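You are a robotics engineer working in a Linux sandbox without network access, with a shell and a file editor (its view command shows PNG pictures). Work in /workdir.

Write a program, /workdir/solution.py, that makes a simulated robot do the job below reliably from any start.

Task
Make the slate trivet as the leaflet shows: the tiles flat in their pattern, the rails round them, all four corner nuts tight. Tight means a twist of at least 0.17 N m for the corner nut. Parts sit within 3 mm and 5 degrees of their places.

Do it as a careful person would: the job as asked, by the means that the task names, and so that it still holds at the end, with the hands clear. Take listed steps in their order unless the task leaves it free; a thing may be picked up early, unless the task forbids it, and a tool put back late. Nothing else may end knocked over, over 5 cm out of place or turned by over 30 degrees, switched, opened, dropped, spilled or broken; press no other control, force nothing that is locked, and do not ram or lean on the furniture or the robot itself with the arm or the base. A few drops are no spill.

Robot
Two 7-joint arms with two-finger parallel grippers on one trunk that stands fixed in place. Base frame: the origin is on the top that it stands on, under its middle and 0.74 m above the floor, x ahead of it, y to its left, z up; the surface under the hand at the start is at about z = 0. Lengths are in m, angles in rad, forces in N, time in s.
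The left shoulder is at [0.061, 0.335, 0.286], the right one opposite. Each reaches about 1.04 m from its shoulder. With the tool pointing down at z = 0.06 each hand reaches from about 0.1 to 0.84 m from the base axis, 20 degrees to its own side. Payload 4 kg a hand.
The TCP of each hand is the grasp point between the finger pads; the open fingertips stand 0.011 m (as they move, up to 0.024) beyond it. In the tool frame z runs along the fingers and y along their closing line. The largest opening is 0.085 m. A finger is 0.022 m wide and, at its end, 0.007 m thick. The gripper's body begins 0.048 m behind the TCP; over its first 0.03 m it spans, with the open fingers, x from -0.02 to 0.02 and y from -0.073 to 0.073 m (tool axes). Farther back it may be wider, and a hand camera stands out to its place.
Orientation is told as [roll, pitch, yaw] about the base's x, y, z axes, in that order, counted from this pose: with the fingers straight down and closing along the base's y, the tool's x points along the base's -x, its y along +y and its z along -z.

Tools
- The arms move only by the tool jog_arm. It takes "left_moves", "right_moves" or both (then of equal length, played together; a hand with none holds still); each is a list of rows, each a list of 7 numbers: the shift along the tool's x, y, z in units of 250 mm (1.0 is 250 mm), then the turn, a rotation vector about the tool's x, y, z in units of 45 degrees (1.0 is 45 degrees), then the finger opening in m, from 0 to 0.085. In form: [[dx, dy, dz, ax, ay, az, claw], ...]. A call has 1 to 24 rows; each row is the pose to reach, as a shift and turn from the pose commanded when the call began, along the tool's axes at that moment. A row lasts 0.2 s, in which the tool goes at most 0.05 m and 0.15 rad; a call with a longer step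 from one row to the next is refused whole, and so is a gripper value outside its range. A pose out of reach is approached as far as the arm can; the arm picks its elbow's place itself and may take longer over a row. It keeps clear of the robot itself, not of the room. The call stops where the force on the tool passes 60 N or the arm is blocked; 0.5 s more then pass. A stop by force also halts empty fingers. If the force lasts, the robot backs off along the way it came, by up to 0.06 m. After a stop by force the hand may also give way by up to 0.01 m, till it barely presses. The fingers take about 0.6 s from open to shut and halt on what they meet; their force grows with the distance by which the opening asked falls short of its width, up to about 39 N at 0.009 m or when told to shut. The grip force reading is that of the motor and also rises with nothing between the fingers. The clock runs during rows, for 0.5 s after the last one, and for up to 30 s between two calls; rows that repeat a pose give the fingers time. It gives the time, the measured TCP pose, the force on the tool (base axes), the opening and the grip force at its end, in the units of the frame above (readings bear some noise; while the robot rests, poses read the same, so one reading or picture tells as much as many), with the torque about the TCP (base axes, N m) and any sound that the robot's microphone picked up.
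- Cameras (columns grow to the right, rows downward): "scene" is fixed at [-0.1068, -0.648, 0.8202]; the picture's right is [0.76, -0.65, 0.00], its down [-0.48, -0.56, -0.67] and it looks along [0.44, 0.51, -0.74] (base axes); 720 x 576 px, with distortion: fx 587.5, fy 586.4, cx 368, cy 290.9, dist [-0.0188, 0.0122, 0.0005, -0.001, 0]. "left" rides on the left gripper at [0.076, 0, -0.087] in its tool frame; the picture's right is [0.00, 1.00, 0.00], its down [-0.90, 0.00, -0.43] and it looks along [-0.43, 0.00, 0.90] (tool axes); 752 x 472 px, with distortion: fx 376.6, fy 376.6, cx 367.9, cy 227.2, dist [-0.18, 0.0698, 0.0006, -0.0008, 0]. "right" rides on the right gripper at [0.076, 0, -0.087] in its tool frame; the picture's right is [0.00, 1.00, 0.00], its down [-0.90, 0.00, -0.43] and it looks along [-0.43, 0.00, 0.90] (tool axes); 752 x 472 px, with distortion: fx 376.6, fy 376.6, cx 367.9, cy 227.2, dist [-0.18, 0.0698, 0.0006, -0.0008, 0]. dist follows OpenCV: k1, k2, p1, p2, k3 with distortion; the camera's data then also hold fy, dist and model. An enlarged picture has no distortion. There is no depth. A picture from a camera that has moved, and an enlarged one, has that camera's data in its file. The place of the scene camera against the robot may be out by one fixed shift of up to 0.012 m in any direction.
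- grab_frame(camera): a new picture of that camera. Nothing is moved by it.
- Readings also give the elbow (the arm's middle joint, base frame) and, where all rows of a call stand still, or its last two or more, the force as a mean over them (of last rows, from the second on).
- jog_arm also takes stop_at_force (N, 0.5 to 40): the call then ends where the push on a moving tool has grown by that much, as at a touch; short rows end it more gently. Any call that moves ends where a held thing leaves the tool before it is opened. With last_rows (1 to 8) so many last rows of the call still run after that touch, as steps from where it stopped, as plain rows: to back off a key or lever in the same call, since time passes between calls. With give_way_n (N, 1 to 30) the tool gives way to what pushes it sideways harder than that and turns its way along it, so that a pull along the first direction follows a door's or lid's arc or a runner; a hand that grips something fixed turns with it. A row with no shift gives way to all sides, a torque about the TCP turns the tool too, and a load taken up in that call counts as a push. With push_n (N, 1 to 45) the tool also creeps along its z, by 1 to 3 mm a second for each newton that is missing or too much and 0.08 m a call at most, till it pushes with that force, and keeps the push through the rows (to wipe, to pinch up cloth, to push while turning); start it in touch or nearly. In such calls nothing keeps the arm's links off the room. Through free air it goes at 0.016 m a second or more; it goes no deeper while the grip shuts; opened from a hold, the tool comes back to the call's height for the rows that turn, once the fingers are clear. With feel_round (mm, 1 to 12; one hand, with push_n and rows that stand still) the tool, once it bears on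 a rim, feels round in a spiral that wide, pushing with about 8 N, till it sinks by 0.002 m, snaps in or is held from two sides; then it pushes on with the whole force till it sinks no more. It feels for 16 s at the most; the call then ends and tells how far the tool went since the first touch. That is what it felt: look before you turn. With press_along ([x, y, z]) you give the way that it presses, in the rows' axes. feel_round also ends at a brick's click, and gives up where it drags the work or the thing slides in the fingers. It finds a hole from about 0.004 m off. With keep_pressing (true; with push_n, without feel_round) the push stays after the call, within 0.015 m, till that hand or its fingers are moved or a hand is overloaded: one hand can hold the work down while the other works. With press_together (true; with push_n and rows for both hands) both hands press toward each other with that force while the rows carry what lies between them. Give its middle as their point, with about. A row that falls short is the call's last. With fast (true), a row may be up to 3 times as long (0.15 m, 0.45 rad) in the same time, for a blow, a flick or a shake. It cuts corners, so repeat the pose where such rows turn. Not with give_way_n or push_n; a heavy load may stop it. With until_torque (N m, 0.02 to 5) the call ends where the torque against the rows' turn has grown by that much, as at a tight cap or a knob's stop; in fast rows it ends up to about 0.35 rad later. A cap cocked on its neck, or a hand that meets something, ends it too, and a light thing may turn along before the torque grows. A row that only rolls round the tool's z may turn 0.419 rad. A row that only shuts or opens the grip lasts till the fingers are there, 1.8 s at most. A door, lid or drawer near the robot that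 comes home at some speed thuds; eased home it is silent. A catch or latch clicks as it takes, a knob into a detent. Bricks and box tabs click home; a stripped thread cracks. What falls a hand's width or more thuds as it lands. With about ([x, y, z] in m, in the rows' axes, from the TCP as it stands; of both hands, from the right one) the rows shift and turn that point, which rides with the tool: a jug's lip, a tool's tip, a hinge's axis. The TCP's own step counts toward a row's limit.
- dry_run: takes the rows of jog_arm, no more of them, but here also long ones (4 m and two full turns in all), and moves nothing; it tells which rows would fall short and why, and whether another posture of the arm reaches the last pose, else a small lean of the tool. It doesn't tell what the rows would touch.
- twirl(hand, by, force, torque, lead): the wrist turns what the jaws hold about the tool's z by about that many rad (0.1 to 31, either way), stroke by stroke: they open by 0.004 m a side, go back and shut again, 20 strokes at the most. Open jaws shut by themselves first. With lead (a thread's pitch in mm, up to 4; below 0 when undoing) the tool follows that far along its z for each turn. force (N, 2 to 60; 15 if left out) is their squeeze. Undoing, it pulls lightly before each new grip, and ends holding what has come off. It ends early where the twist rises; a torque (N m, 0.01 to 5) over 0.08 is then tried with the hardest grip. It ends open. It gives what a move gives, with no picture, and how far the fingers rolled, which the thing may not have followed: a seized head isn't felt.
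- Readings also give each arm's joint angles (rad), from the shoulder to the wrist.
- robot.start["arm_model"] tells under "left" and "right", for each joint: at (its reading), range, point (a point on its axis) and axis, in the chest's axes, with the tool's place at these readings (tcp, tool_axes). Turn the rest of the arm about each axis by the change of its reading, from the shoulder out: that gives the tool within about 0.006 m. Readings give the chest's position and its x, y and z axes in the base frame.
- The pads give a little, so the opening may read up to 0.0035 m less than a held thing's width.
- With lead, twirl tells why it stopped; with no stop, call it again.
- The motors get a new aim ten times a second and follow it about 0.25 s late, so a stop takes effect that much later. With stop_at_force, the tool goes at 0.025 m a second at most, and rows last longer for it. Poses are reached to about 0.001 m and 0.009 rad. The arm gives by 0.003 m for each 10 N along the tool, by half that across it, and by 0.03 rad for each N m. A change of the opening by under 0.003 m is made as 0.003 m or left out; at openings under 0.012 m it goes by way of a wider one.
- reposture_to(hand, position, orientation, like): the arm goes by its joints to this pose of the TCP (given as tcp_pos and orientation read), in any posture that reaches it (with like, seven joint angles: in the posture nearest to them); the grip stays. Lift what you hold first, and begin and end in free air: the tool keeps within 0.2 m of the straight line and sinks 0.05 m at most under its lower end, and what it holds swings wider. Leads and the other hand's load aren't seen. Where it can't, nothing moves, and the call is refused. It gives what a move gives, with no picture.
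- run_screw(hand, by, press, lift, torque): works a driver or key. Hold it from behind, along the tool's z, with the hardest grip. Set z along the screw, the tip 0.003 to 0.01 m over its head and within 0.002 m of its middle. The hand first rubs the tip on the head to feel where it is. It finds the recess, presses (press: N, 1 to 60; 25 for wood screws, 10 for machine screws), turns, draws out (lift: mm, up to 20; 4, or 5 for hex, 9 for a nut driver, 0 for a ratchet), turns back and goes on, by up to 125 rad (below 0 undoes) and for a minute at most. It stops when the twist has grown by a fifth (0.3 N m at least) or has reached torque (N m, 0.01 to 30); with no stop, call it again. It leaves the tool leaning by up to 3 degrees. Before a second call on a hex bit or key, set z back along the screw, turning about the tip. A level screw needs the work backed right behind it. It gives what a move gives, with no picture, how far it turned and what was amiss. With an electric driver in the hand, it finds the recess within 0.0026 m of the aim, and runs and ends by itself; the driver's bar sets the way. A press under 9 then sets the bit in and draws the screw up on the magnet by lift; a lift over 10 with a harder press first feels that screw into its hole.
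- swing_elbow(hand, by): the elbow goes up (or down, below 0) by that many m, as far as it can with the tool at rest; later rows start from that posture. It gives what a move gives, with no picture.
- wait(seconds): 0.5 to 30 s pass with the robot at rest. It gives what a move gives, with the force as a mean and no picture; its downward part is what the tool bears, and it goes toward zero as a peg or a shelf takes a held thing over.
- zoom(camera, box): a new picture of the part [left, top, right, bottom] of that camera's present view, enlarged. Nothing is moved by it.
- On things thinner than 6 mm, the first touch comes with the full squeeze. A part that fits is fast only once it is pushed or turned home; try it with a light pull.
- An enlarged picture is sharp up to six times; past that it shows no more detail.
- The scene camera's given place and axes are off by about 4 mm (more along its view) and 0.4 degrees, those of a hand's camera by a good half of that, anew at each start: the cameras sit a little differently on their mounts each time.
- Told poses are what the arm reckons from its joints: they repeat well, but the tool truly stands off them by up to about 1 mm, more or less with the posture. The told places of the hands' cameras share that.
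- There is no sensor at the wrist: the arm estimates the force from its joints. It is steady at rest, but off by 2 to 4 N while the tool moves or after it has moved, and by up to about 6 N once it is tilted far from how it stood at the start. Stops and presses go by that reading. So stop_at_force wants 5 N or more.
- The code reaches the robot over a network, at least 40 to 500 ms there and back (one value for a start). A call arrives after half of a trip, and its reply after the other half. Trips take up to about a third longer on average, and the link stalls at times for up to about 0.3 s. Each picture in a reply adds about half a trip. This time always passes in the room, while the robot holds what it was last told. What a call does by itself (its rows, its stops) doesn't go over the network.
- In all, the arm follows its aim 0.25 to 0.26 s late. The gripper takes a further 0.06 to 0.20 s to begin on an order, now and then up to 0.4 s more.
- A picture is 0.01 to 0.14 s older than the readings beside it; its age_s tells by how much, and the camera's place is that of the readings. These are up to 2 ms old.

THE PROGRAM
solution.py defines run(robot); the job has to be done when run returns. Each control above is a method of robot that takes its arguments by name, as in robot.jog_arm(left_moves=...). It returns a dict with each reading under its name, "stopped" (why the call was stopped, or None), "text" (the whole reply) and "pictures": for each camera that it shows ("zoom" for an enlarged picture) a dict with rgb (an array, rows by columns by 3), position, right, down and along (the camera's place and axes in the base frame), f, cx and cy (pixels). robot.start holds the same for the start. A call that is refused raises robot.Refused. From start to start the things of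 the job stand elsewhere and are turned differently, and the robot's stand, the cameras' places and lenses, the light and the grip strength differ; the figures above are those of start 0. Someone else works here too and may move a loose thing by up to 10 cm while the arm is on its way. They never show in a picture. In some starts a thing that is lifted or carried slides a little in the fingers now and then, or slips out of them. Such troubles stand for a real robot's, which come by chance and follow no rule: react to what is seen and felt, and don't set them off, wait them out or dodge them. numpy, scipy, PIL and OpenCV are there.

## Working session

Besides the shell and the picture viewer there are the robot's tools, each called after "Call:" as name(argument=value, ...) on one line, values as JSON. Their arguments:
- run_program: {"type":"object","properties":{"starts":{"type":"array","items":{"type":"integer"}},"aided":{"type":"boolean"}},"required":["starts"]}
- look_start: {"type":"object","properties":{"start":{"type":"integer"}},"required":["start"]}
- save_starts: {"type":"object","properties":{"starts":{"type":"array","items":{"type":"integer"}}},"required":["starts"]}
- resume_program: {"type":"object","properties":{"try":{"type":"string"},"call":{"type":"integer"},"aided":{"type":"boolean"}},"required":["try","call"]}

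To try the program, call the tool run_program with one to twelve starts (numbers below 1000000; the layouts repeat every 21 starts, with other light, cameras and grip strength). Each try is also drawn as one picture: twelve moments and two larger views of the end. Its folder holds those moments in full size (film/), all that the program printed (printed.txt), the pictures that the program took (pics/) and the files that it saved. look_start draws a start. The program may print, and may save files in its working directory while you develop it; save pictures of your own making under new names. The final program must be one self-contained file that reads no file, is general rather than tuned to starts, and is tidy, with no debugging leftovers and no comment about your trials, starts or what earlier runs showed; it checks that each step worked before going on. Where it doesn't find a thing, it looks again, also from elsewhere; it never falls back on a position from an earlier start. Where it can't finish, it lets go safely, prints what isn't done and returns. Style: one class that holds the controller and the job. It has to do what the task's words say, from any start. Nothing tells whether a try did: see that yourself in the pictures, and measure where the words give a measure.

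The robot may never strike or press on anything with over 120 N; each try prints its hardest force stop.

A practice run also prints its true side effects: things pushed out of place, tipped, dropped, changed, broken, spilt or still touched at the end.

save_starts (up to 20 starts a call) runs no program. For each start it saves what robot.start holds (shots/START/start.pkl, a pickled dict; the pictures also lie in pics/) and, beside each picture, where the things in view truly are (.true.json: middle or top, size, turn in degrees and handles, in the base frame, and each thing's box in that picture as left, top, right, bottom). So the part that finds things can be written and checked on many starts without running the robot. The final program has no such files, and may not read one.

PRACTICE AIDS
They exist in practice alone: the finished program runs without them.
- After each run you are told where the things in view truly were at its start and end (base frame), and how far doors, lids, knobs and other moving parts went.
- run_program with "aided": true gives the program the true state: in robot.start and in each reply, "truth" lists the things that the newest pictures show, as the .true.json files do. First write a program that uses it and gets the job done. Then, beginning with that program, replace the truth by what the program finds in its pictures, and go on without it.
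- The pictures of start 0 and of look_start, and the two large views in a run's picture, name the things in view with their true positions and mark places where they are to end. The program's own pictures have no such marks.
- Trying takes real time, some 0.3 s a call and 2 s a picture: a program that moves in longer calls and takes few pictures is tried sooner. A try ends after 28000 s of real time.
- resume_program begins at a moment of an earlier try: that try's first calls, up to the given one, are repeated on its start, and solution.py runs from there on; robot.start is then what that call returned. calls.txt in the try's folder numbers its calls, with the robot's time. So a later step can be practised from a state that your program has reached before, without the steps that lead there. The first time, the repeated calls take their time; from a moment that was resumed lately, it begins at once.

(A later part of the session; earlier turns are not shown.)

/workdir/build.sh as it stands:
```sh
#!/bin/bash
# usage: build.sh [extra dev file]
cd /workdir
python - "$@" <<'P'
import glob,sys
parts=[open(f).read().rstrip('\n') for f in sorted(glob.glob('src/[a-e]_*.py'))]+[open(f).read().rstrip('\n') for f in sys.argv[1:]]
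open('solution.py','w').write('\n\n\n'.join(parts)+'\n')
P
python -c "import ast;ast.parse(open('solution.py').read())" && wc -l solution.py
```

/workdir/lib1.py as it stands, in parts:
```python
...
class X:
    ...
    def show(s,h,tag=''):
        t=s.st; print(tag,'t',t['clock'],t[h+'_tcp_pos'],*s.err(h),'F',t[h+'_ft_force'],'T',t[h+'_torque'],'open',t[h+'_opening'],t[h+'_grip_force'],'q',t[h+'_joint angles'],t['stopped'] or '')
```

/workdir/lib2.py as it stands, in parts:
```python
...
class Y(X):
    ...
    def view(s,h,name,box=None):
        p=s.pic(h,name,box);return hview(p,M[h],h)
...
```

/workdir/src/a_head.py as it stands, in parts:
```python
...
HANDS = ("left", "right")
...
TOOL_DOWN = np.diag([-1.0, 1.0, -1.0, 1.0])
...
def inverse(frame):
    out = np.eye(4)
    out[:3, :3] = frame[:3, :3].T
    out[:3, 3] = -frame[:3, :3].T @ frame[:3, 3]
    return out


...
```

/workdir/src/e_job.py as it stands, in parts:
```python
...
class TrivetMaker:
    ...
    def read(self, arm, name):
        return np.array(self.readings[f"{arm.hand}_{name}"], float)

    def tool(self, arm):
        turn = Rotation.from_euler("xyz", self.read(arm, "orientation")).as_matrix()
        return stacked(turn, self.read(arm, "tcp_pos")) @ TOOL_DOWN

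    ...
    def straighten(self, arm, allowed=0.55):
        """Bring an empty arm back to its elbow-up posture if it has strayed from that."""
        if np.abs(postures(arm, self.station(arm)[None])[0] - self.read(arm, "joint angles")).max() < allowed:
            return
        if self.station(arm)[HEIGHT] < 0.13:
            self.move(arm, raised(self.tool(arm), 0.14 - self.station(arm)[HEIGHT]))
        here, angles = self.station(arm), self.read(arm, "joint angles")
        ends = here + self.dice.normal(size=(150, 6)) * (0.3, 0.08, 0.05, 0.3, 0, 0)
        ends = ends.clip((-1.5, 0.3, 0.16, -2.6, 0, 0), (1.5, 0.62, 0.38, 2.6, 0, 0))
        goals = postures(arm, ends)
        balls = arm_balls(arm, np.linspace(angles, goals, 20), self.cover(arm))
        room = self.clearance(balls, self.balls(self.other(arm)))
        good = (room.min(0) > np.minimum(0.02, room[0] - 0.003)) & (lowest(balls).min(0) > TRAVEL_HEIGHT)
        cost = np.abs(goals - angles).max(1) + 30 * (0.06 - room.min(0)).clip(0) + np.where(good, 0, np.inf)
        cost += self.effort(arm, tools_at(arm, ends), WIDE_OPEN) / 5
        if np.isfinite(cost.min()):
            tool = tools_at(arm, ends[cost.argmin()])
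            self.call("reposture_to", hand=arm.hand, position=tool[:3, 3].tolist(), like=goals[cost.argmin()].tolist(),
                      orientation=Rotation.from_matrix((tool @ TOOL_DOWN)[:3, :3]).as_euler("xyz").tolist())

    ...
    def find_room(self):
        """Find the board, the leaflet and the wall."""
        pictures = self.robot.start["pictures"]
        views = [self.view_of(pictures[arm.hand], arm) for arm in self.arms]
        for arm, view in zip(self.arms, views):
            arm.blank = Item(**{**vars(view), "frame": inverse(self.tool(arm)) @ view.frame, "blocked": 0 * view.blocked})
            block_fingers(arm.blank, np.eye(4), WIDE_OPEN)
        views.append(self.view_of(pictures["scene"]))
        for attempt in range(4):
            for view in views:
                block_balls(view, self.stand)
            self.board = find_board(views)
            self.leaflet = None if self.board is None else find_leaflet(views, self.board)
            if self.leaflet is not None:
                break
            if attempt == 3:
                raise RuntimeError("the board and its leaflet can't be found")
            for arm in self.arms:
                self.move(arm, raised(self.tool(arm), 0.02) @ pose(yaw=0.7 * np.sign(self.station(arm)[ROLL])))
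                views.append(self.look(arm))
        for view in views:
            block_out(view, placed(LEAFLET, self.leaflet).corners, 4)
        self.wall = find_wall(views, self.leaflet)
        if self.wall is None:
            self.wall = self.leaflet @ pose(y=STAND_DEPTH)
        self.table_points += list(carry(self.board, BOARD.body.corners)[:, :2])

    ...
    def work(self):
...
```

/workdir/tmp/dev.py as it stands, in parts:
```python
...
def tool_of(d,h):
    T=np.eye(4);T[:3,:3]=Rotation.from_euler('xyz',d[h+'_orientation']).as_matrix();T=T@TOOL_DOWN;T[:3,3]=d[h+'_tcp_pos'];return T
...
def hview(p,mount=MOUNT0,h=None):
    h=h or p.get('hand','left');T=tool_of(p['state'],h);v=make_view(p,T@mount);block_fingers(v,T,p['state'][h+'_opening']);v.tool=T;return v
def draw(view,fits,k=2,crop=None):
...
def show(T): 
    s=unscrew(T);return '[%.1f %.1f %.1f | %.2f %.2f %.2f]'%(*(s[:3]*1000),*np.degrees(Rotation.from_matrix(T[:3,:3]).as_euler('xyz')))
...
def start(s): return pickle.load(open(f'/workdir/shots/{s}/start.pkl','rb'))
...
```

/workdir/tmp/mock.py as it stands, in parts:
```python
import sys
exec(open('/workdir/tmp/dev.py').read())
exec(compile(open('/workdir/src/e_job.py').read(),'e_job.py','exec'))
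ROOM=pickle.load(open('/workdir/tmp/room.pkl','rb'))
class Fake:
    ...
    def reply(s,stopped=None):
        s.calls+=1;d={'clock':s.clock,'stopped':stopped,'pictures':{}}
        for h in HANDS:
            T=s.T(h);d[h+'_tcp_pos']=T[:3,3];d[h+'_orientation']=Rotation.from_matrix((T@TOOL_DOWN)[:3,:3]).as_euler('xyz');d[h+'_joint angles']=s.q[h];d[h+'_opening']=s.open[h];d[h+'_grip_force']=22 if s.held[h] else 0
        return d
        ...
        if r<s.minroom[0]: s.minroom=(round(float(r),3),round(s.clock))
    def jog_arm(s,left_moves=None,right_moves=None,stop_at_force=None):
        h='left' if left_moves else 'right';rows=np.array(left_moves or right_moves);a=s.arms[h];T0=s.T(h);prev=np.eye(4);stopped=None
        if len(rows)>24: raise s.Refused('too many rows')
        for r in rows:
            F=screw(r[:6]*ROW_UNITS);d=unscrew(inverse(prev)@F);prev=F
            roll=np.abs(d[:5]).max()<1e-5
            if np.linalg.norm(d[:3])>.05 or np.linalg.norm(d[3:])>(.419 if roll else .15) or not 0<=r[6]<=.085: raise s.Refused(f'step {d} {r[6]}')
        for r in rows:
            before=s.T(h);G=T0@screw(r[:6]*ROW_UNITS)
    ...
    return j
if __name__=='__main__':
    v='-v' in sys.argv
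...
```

```bash
cd /workdir; cat > tmp/devrun.py <<'P'
import pickle, os, json, time, traceback


class Dev(TrivetMaker):
    count = 0
    log = None

    def call(self, control, **arguments):
        self.count += 1
        reply = super().call(control, **arguments)
        slim = {k: v for k, v in reply.items() if k != "pictures"}
        slim["pictures"] = {c: {k: v for k, v in p.items() if k != "rgb"} for c, p in reply.get("pictures", {}).items()}
        with open("replies.pkl", "ab") as f:
            pickle.dump((self.count, control, arguments, slim), f)
        return reply

    def say(self, text):
        super().say(f"[{self.count}] {text}")

    def checkpoint(self):
        state = {k: v for k, v in vars(self).items() if k != "robot"}
        state["readings"] = {k: v for k, v in self.readings.items() if k not in ("pictures", "truth")}
        os.makedirs("state", exist_ok=True)
        pickle.dump(state, open(f"state/{self.count}.pkl", "wb"))

    def advance(self, seats):
        self.checkpoint()
        return super().advance(seats)


def run(robot):
    if "arm_model" in robot.start and robot.start["clock"] < 0.01:
        return Dev(robot).work()
    job = Dev.__new__(Dev)
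    vars(job).update(pickle.load(open(open("/workdir/tmp/resume.txt").read().strip(), "rb")))
    job.robot = robot
    job.readings.update(robot.start)
    job.find_room = job.prepare = lambda: None
    job.work()
P
python - <<'P'
import re
p='/workdir/src/e_job.py';s=open(p).read()
s=s.replace('''            arm.blank = Item(**{**vars(view), "frame": inverse(self.tool(arm)) @ view.frame, "blocked": 0 * view.blocked})
''','''            arm.blank = Item(frame=inverse(self.tool(arm)) @ view.frame, blocked=0 * view.blocked, focal=view.focal,
                             centre=view.centre, dist=view.dist)
''')
open(p,'w').write(s)
P
./build.sh tmp/devrun.py; (python tmp/mock.py 0 2 3 4 5 6 7 8 9 10 11 12 13 14 15 16 17 18 19 > tmp/mock.log 2>&1 &)
```

```text
1832 solution.py
```

Call:
run_program(starts=[1])

```text
start 1: the program ran to its end; ended at 1199 s after 631 calls; force stops 0; side effects: none; picture: runs/017_start1/film.png
truly, at the start (base frame, m): trivet board middle [0.445, -0.001, 0.025], turned -93.0 degrees; long rail middle [0.132, -0.043, 0.008], turned 107.0 degrees; short rail middle [0.458, 0.197, 0.008], turned 4.0 degrees; long rail middle [0.251, -0.008, 0.008], turned -103.0 degrees; short rail middle [0.44, -0.193, 0.008], turned 2.0 degrees; orange square tile middle [0.566, 0.316, 0.006], turned 34.0 degrees; orange square tile middle [0.574, -0.269, 0.006], turned 38.0 degrees; green square tile middle [0.208, -0.466, 0.006], turned 180.0 degrees; green square tile middle [0.68, 0.398, 0.006], turned -173.0 degrees; beige corner tile middle [0.391, 0.307, 0.006], turned -93.0 degrees; beige corner tile middle [0.408, -0.263, 0.006], turned -100.0 degrees; beige corner tile middle [0.528, -0.388, 0.006], turned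 157.0 degrees; beige corner tile middle [0.271, 0.343, 0.006], turned -114.0 degrees; black end tile middle [0.171, -0.318, 0.006], turned -11.0 degrees; grey end tile middle [0.206, 0.229, 0.006], turned -155.0 degrees; grey end tile middle [0.459, 0.511, 0.006], turned -56.0 degrees
truly, at the end (base frame, m): trivet board middle [0.444, -0.001, 0.025], turned -93.0 degrees; long rail middle [0.528, -0.005, 0.028], turned -93.0 degrees; short rail middle [0.45, 0.124, 0.028], turned -3.0 degrees; long rail middle [0.361, 0.003, 0.028], turned -93.0 degrees; short rail middle [0.439, -0.126, 0.028], turned -3.0 degrees; orange square tile middle [0.409, 0.0, 0.026], turned -47.0 degrees; orange square tile middle [0.479, -0.002, 0.026], turned 42.0 degrees; green square tile middle [0.442, -0.036, 0.026], turned 133.0 degrees; green square tile middle [0.446, 0.034, 0.026], turned 132.0 degrees; beige corner tile middle [0.484, 0.035, 0.026], turned 177.0 degrees; beige corner tile middle [0.409, 0.038, 0.026], turned -93.0 degrees; beige corner tile middle [0.405, -0.036, 0.026], turned -2.0 degrees; beige corner tile middle [0.48, -0.039, 0.026], turned 87.0 degrees; black end tile middle [0.476, -0.093, 0.026], turned 87.0 degrees; grey end tile middle [0.406, -0.089, 0.026], turned -92.0 degrees; grey end tile middle [0.484, 0.088, 0.026], turned -92.0 degrees
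  100.3 s  [38] the fingers did not close on the long rail as they should
  103.7 s  [42] the long rail isn't where it was
  136.3 s  [63] long rail laid, 0.7 mm and 0.0 degrees off
  146.2 s  [68] the left hand has no clear way
  165.8 s  [82] long rail laid, 0.4 mm and 0.4 degrees off
  198.8 s  [110] orange tile laid, 0.5 mm and 0.5 degrees off
  225.0 s  [130] orange tile laid, 0.3 mm and 0.3 degrees off
  257.2 s  [153] green tile laid, 0.6 mm and 0.2 degrees off
  298.9 s  [186] green tile laid, 1.8 mm and 0.1 degrees off
  326.5 s  [209] beige tile laid, 0.3 mm and 0.1 degrees off
  357.5 s  [229] beige tile laid, 0.5 mm and 0.5 degrees off
  384.2 s  [248] beige tile laid, 0.3 mm and 0.3 degrees off
  424.4 s  [278] beige tile laid, 0.1 mm and 0.1 degrees off
  459.5 s  [314] black tile laid, 1.0 mm and 0.2 degrees off
  527.2 s  [365] black tile laid, 1.1 mm and 0.6 degrees off
  562.9 s  [397] grey tile laid, 0.5 mm and 0.4 degrees off
  584.6 s  [417] grey tile laid, 0.6 mm and 0.5 degrees off
  597.1 s  [430] the short rail stopped 15 mm above its place
  608.8 s  [443] short rail laid, 0.7 mm and 0.3 degrees off
  623.1 s  [456] short rail laid, 0.2 mm and 0.1 degrees off
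  637.5 s  [469] the nut stopped 8 mm above its place
  645.4 s  [479] the nut stopped 8 mm above its place
  652.3 s  [488] nut laid, 1.1 mm and 0.0 degrees off
  782.6 s  [512] the nut isn't tight yet (2.9 mm above the rail)
  847.9 s  [531] the nut isn't tight yet (3.2 mm above the rail)
  914.4 s  [552] the nut isn't tight yet (3.0 mm above the rail)
  981.7 s  [573] the nut isn't tight yet (3.0 mm above the rail)
 1048.4 s  [591] the nut isn't tight yet (3.1 mm above the rail)
 1122.0 s  [609] the nut isn't tight yet (5.2 mm above the rail)
 1197.1 s  [629] the nut isn't tight yet (5.3 mm above the rail)
 1197.1 s  [629] giving up: too much has gone wrong with this step
 1199.3 s  [631] not done: nut, nut, nut, nut
```

View /workdir/runs/017_start1/film.png

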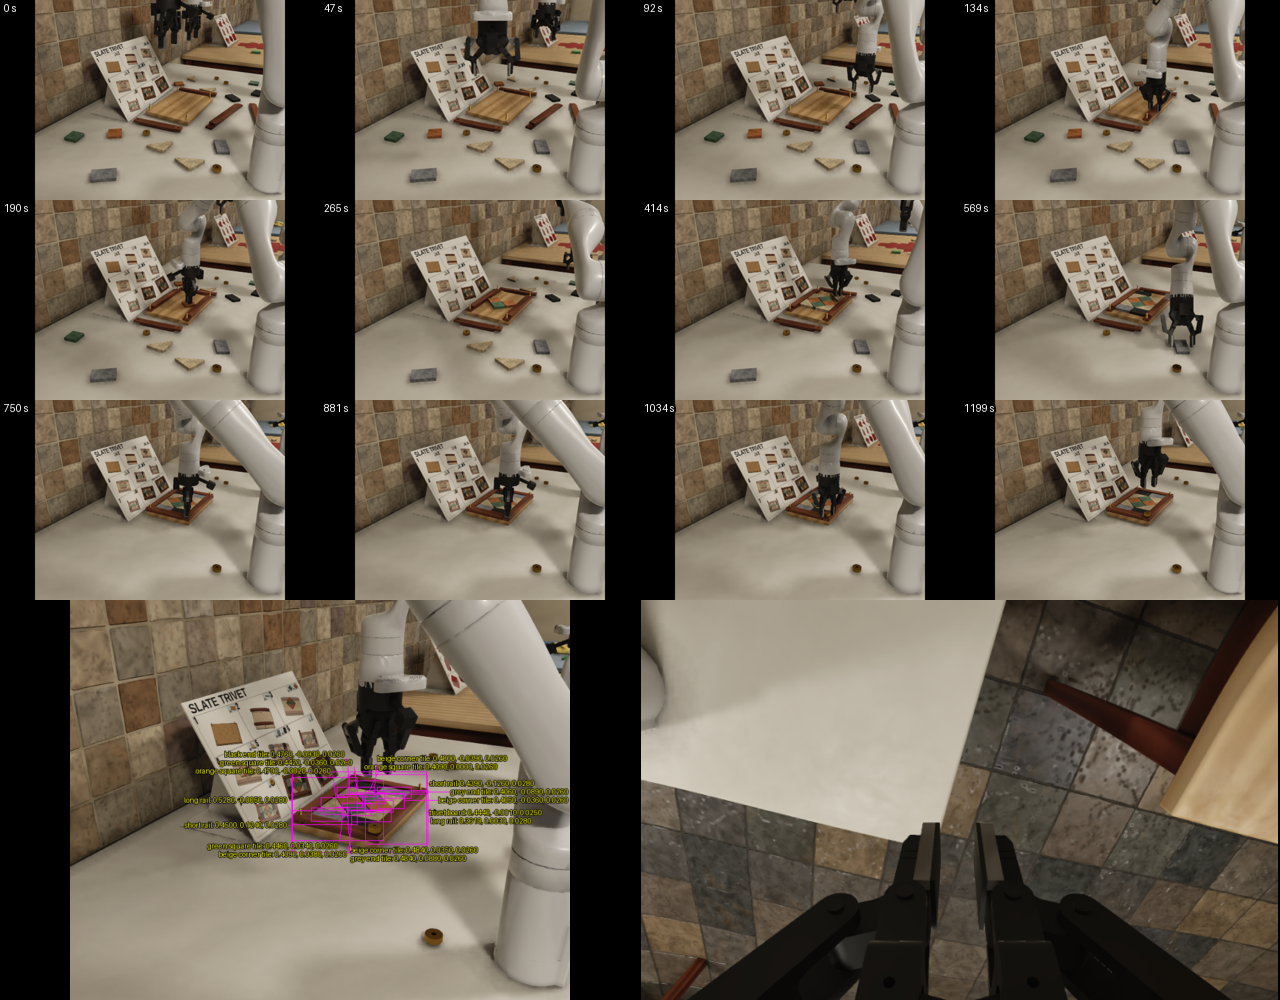

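```bash
cd /workdir; cat tmp/mock.log; cat runs/017_start1/printed.txt | head -20; ls runs/017_start1/pics | grep png | tr '\n' ' '; du -sh runs/017_start1
```

```text
  807.5 s  relay nut
  934.7 s  the trivet is finished
== start 0: clock 935 cpu 12 calls 353 pics 87 repost 8 drags 12 minroom (0.007, 305)
   83.8 s  the right hand has no clear way
  889.1 s  the trivet is finished
== start 2: clock 889 cpu 11 calls 339 pics 83 repost 5 drags 12 minroom (-0.006, 88)
  891.9 s  the trivet is finished
== start 3: clock 892 cpu 10 calls 336 pics 85 repost 4 drags 12 minroom (0.005, 134)
  195.3 s  the right hand has no clear way
  398.6 s  relay black tile
  860.5 s  relay nut
  979.4 s  the trivet is finished
== start 4: clock 979 cpu 17 calls 373 pics 101 repost 12 drags 12 minroom (-0.007, 198)
  127.1 s  the right arm can't get out of the way
  128.1 s  the right arm can't get out of the way
  128.6 s  the right arm can't get out of the way
  129.1 s  the right arm can't get out of the way
  129.6 s  the right arm can't get out of the way
  130.1 s  the right arm can't get out of the way
  130.6 s  the right arm can't get out of the way
  131.1 s  the right arm can't get out of the way
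  131.6 s  the right arm can't get out of the way
  131.6 s  giving up: too much has gone wrong with this step
  133.4 s  not done: orange tile, orange tile, green tile, green tile, beige tile, beige tile, beige tile, beige tile, black tile, black tile, grey tile, grey tile, short rail, short rail, nut, nut, nut, nut
== start 5: clock 133 cpu 3 calls 53 pics 22 repost 3 drags 0 minroom (0.031, 124)
  896.8 s  the trivet is finished
== start 6: clock 897 cpu 10 calls 338 pics 86 repost 5 drags 12 minroom (0.021, 130)
  126.2 s  pre-drag orange tile [-0.023 -0.105] by [ 0.    -0.032  0.   ]
  126.2 s  no hand can get there
  129.7 s  pre-drag orange tile [-0.023 -0.105] by [ 0.    -0.032  0.   ]
  129.7 s  no hand can get there
  130.2 s  pre-drag orange tile [-0.023 -0.105] by [ 0.    -0.032  0.   ]
  130.2 s  no hand can get there
  130.7 s  pre-drag orange tile [-0.023 -0.105] by [ 0.    -0.032  0.   ]
  130.7 s  no hand can get there
  131.2 s  pre-drag orange tile [-0.023 -0.105] by [ 0.    -0.032  0.   ]
  131.2 s  no hand can get there
  131.7 s  pre-drag orange tile [-0.023 -0.105] by [ 0.    -0.032  0.   ]
  131.7 s  no hand can get there
  132.2 s  pre-drag orange tile [-0.023 -0.105] by [ 0.    -0.032  0.   ]
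  132.2 s  no hand can get there
  132.7 s  pre-drag orange tile [-0.023 -0.105] by [ 0.    -0.032  0.   ]
  132.7 s  no hand can get there
  133.2 s  pre-drag orange tile [-0.023 -0.105] by [ 0.    -0.032  0.   ]
  133.2 s  no hand can get there
  133.2 s  giving up: too much has gone wrong with this step
  134.9 s  not done: orange tile, green tile, green tile, beige tile, beige tile, beige tile, beige tile, black tile, black tile, grey tile, grey tile, short rail, short rail, nut, nut, nut, nut
== start 7: clock 135 cpu 8 calls 60 pics 22 repost 5 drags 1 minroom (0.015, 92)
  881.8 s  the trivet is finished
== start 8: clock 882 cpu 10 calls 336 pics 85 repost 5 drags 12 minroom (0.018, 84)
  895.7 s  the trivet is finished
== start 9: clock 896 cpu 10 calls 336 pics 87 repost 6 drags 12 minroom (0.021, 142)
  884.2 s  the trivet is finished
== start 10: clock 884 cpu 10 calls 337 pics 88 repost 6 drags 12 minroom (0.007, 292)
  349.6 s  no beige tile can be found
  428.4 s  pre-drag black tile [ 0.929 -0.26 ] by [-0.12  -0.048  0.   ]
  884.5 s  relay nut
 1001.7 s  the trivet is finished
== start 11: clock 1002 cpu 15 calls 376 pics 109 repost 12 drags 13 minroom (0.017, 201)
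  822.3 s  relay nut
  950.5 s  the trivet is finished
== start 12: clock 951 cpu 13 calls 356 pics 90 repost 9 drags 12 minroom (0.006, 108)
  446.9 s  the left hand has no clear way
  447.9 s  the left hand has no clear way
  448.4 s  the left hand has no clear way
  448.9 s  the left hand has no clear way
  449.4 s  the left hand has no clear way
  449.9 s  the left hand has no clear way
  468.1 s  relay grey tile
  468.1 s  the left hand has no clear way
  469.9 s  relay grey tile
  469.9 s  the left hand has no clear way
  470.4 s  relay grey tile
  470.4 s  the left hand has no clear way
  470.4 s  giving up: too much has gone wrong with this step
  470.9 s  relay grey tile
  470.9 s  the hands could not be cleared: the left hand has no clear way
  470.9 s  not done: grey tile, short rail, short rail, nut, nut, nut, nut
== start 13: clock 471 cpu 36 calls 217 pics 75 repost 8 drags 11 minroom (-0.002, 469)
   80.3 s  the left hand has no clear way
  893.0 s  the trivet is finished
== start 14: clock 893 cpu 12 calls 346 pics 86 repost 8 drags 12 minroom (-0.0, 84)
  174.8 s  pre-drag green tile [ 0.147 -0.324] by [0.016 0.088 0.   ]
  243.3 s  the right hand has no clear way
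  282.3 s  relay beige tile
  319.4 s  pre-drag beige tile [0.0918 0.0152] by [0.064 0.    0.   ]
  319.4 s  no hand can get there
  320.4 s  pre-drag beige tile [0.0918 0.0152] by [0.064 0.    0.   ]
  320.4 s  no hand can get there
  320.9 s  pre-drag beige tile [0.0918 0.0152] by [0.064 0.    0.   ]
  320.9 s  no hand can get there
  321.4 s  pre-drag beige tile [0.0918 0.0152] by [0.064 0.    0.   ]
  321.4 s  no hand can get there
  321.9 s  pre-drag beige tile [0.0918 0.0152] by [0.064 0.    0.   ]
  321.9 s  no hand can get there
  322.4 s  pre-drag beige tile [0.0918 0.0152] by [0.064 0.    0.   ]
  322.4 s  no hand can get there
  322.9 s  pre-drag beige tile [0.0918 0.0152] by [0.064 0.    0.   ]
  322.9 s  no hand can get there
  323.4 s  pre-drag beige tile [0.0918 0.0152] by [0.064 0.    0.   ]
  323.4 s  no hand can get there
  323.9 s  pre-drag beige tile [0.0918 0.0152] by [0.064 0.    0.   ]
  323.9 s  no hand can get there
  323.9 s  giving up: too much has gone wrong with this step
  325.7 s  not done: beige tile, black tile, black tile, grey tile, grey tile, short rail, short rail, nut, nut, nut, nut
== start 15: clock 326 cpu 13 calls 159 pics 53 repost 3 drags 8 minroom (0.005, 185)
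  919.5 s  the trivet is finished
== start 16: clock 920 cpu 11 calls 347 pics 87 repost 9 drags 12 minroom (0.02, 209)
  879.5 s  the trivet is finished
== start 17: clock 880 cpu 11 calls 334 pics 87 repost 5 drags 12 minroom (-0.003, 865)
  376.5 s  relay grey tile
  455.8 s  relay short rail
  909.7 s  the trivet is finished
== start 18: clock 910 cpu 13 calls 349 pics 89 repost 6 drags 12 minroom (0.017, 72)
  876.8 s  the trivet is finished
== start 19: clock 877 cpu 10 calls 332 pics 87 repost 4 drags 12 minroom (-0.0, 391)
  100.3 s  [38] the fingers did not close on the long rail as they should
  103.7 s  [42] the long rail isn't where it was
  136.3 s  [63] long rail laid, 0.7 mm and 0.0 degrees off
  146.2 s  [68] the left hand has no clear way
  165.8 s  [82] long rail laid, 0.4 mm and 0.4 degrees off
  198.8 s  [110] orange tile laid, 0.5 mm and 0.5 degrees off
  225.0 s  [130] orange tile laid, 0.3 mm and 0.3 degrees off
  257.2 s  [153] green tile laid, 0.6 mm and 0.2 degrees off
  298.9 s  [186] green tile laid, 1.8 mm and 0.1 degrees off
  326.5 s  [209] beige tile laid, 0.3 mm and 0.1 degrees off
  357.5 s  [229] beige tile laid, 0.5 mm and 0.5 degrees off
  384.2 s  [248] beige tile laid, 0.3 mm and 0.3 degrees off
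  424.4 s  [278] beige tile laid, 0.1 mm and 0.1 degrees off
  459.5 s  [314] black tile laid, 1.0 mm and 0.2 degrees off
  527.2 s  [365] black tile laid, 1.1 mm and 0.6 degrees off
  562.9 s  [397] grey tile laid, 0.5 mm and 0.4 degrees off
  584.6 s  [417] grey tile laid, 0.6 mm and 0.5 degrees off
  597.1 s  [430] the short rail stopped 15 mm above its place
  608.8 s  [443] short rail laid, 0.7 mm and 0.3 degrees off
  623.1 s  [456] short rail laid, 0.2 mm and 0.1 degrees off
000_left.png 000_right.png 000_scene.png 002_left.png 005_left.png 007_left.png 010_left.png 014_right.png 017_right.png 019_right.png 022_right.png 025_right.png 028_right.png 031_right.png 034_right.png 036_right.png 040_left.png 046_left.png 056_left.png 059_left.png 062_left.png 064_left.png 067_left.png 069_left.png 075_left.png 081_left.png 084_left.png 094_left.png 103_left.png 106_left.png 112_left.png 119_left.png 127_left.png 134_left.png 137_right.png 144_right.png 149_right.png 157_right.png 159_left.png 166_left.png 174_left.png 182_left.png 186_left.png 191_left.png 197_left.png 204_left.png 210_left.png 218_left.png 220_left.png 228_left.png 235_left.png 242_left.png 246_left.png 251_left.png 256_left.png 264_left.png 266_left.png 272_left.png 277_left.png 284_left.png 287_right.png 295_right.png 301_right.png 309_right.png 316_right.png 318_right.png 323_right.png 332_right.png 339_right.png 346_right.png 354_right.png 358_left.png 363_left.png 368_left.png 372_left.png 377_left.png 385_left.png 393_left.png 400_left.png 407_left.png 409_left.png 414_left.png 420_left.png 427_left.png 433_left.png 440_left.png 442_left.png 448_left.png 454_left.png 461_left.png 463_left.png 468_left.png 480_left.png 488_left.png 490_left.png 495_left.png 501_left.png 503_left.png 509_left.png 519_left.png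 529_left.png 534_left.png 536_left.png 561_left.png 567_left.png 582_left.png 587_left.png 604_left.png 609_left.png 627_left.png 632_left.png 646_left.png 651_left.png 665_left.png 669_left.png 686_left.png 105M	runs/017_start1
```

```bash
cd /workdir; cat > tmp/rp.py <<'P'
exec(open('/workdir/tmp/dev.py').read())
exec(compile(open('/workdir/src/e_job.py').read(),'e_job.py','exec'))
def rundir(r): return glob.glob(f'/workdir/runs/{int(r):03d}_*')[0]
def replies(r):
    out={};f=open(rundir(r)+'/replies.pkl','rb')
    while True:
        try: c,k,a,d=pickle.load(f);out[c]=(k,a,d)
        except EOFError: break
    pics=[p for p in sorted(glob.glob(rundir(r)+'/pics/*.png'),key=lambda p:int(os.path.basename(p).split('_')[0])) if not os.path.basename(p).startswith('000')]
    grabs=[(c,cam) for c in out for cam in out[c][2]['pictures']]
    for (c,cam),p in zip(grabs[::-1],pics[::-1]): out[c][2]['pictures'][cam]['file']=p
    return out
def withpics(d):
    d=dict(d);d['pictures']={c:{**p,'rgb':np.array(Image.open(p['file']).convert('RGB'))} for c,p in d['pictures'].items()};return d
def listing(R,a,b):
    for c in range(a,b+1):
        if c not in R: continue
        k,arg,d=R[c];h=arg.get('hand') or arg.get('camera') or ('left' if 'left_moves' in arg else 'right');h=h if h in HANDS else 'left'
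        rows=arg.get(h+'_moves',[]);o={x:y for x,y in arg.items() if 'moves' not in x and x not in('hand','camera','like','position','orientation')}
        print(c,'%.1f'%d['clock'],k[:4],h[0],len(rows),o or '',show(tool_of(d,h)@TOOL_DOWN),'op %.4f gf %.0f'%(d[h+'_opening'],d[h+'_grip_force']),'F',np.round(d[h+'_ft_force'],1),'Tz %.2f'%d[h+'_torque'][2],d['stopped'] or '',[os.path.basename(p.get('file','')) for p in d['pictures'].values()] or '')
class Dev(TrivetMaker): pass
import __main__
__main__.Dev=Dev
class Replay:
    class Refused(Exception): pass
    class Diverged(BaseException): pass
    def __init__(s,R,count,strict=True): s.R=R;s.count=count;s.strict=strict
    def __getattr__(s,k):
        def f(**a):
            s.count+=1
            if s.count not in s.R or s.R[s.count][0]!=k: raise s.Diverged(s.count)
            return withpics(s.R[s.count][2])
        return f
def state(r,c,cls=None):
    cs=sorted(int(os.path.basename(p)[:-4]) for p in glob.glob(rundir(r)+'/state/*.pkl'));c=max(x for x in cs if x<=c)
    j=(cls or Dev).__new__(cls or Dev);vars(j).update(pickle.load(open(rundir(r)+f'/state/{c}.pkl','rb')));return j
def replay(r,c,R=None,cls=None):
    j=state(r,c,cls);j.robot=Replay(R or replies(r),j.count);return j
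def step(j):
    seats=next(seats for seats in ([s for s in st if not s.done] for st in j.steps) if seats)
    try: j.advance(seats)
    except RuntimeError as e: print('mishap',e)
    except Replay.Diverged as e: print('diverged at',e)
FITS=[]
_fit=fit
def fit(view,model,frame,slack,blockers=()):
    r=_fit(view,model,frame,slack,blockers);FITS.append((view,model,r,frame));return r
if __name__=='__main__' and len(sys.argv)==4 and sys.argv[0].endswith('rp.py'): listing(replies(sys.argv[1]),int(sys.argv[2]),int(sys.argv[3]))
P
python tmp/rp.py 17 30 63; python tmp/rp.py 17 418 531
```

```text
418 586.1 jog_ l 4  [442.6 -191.8 101.2 | -0.52 -0.23 -177.39] op 0.0563 gf 0 F [ 0.4  1.6 -1.6] Tz -0.02  Traceback (most recent call last):
  File "/workdir/tmp/rp.py", line 48, in <module>
    if __name__=='__main__' and len(sys.argv)==4 and sys.argv[0].endswith('rp.py'): listing(replies(sys.argv[1]),int(sys.argv[2]),int(sys.argv[3]))
                                                                                    ~~~~~~~^^^^^^^^^^^^^^^^^^^^^^^^^^^^^^^^^^^^^^^^^^^^^^^^^^^^^^^^
  File "/workdir/tmp/rp.py", line 20, in listing
    print(c,'%.1f'%d['clock'],k[:4],h[0],len(rows),o or '',show(tool_of(d,h)@TOOL_DOWN),'op %.4f gf %.0f'%(d[h+'_opening'],d[h+'_grip_force']),'F',np.round(d[h+'_ft_force'],1),'Tz %.2f'%d[h+'_torque'][2],d['stopped'] or '',[os.path.basename(p.get('file','')) for p in d['pictures'].values()] or '')
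                   ~^^^^^^^^^
KeyError: 'clock'
Traceback (most recent call last):
  File "/workdir/tmp/rp.py", line 48, in <module>
    if __name__=='__main__' and len(sys.argv)==4 and sys.argv[0].endswith('rp.py'): listing(replies(sys.argv[1]),int(sys.argv[2]),int(sys.argv[3]))
                                                                                    ~~~~~~~^^^^^^^^^^^^^^^^^^^^^^^^^^^^^^^^^^^^^^^^^^^^^^^^^^^^^^^^
  File "/workdir/tmp/rp.py", line 20, in listing
    print(c,'%.1f'%d['clock'],k[:4],h[0],len(rows),o or '',show(tool_of(d,h)@TOOL_DOWN),'op %.4f gf %.0f'%(d[h+'_opening'],d[h+'_grip_force']),'F',np.round(d[h+'_ft_force'],1),'Tz %.2f'%d[h+'_torque'][2],d['stopped'] or '',[os.path.basename(p.get('file','')) for p in d['pictures'].values()] or '')
                   ~^^^^^^^^^
KeyError: 'clock'
```

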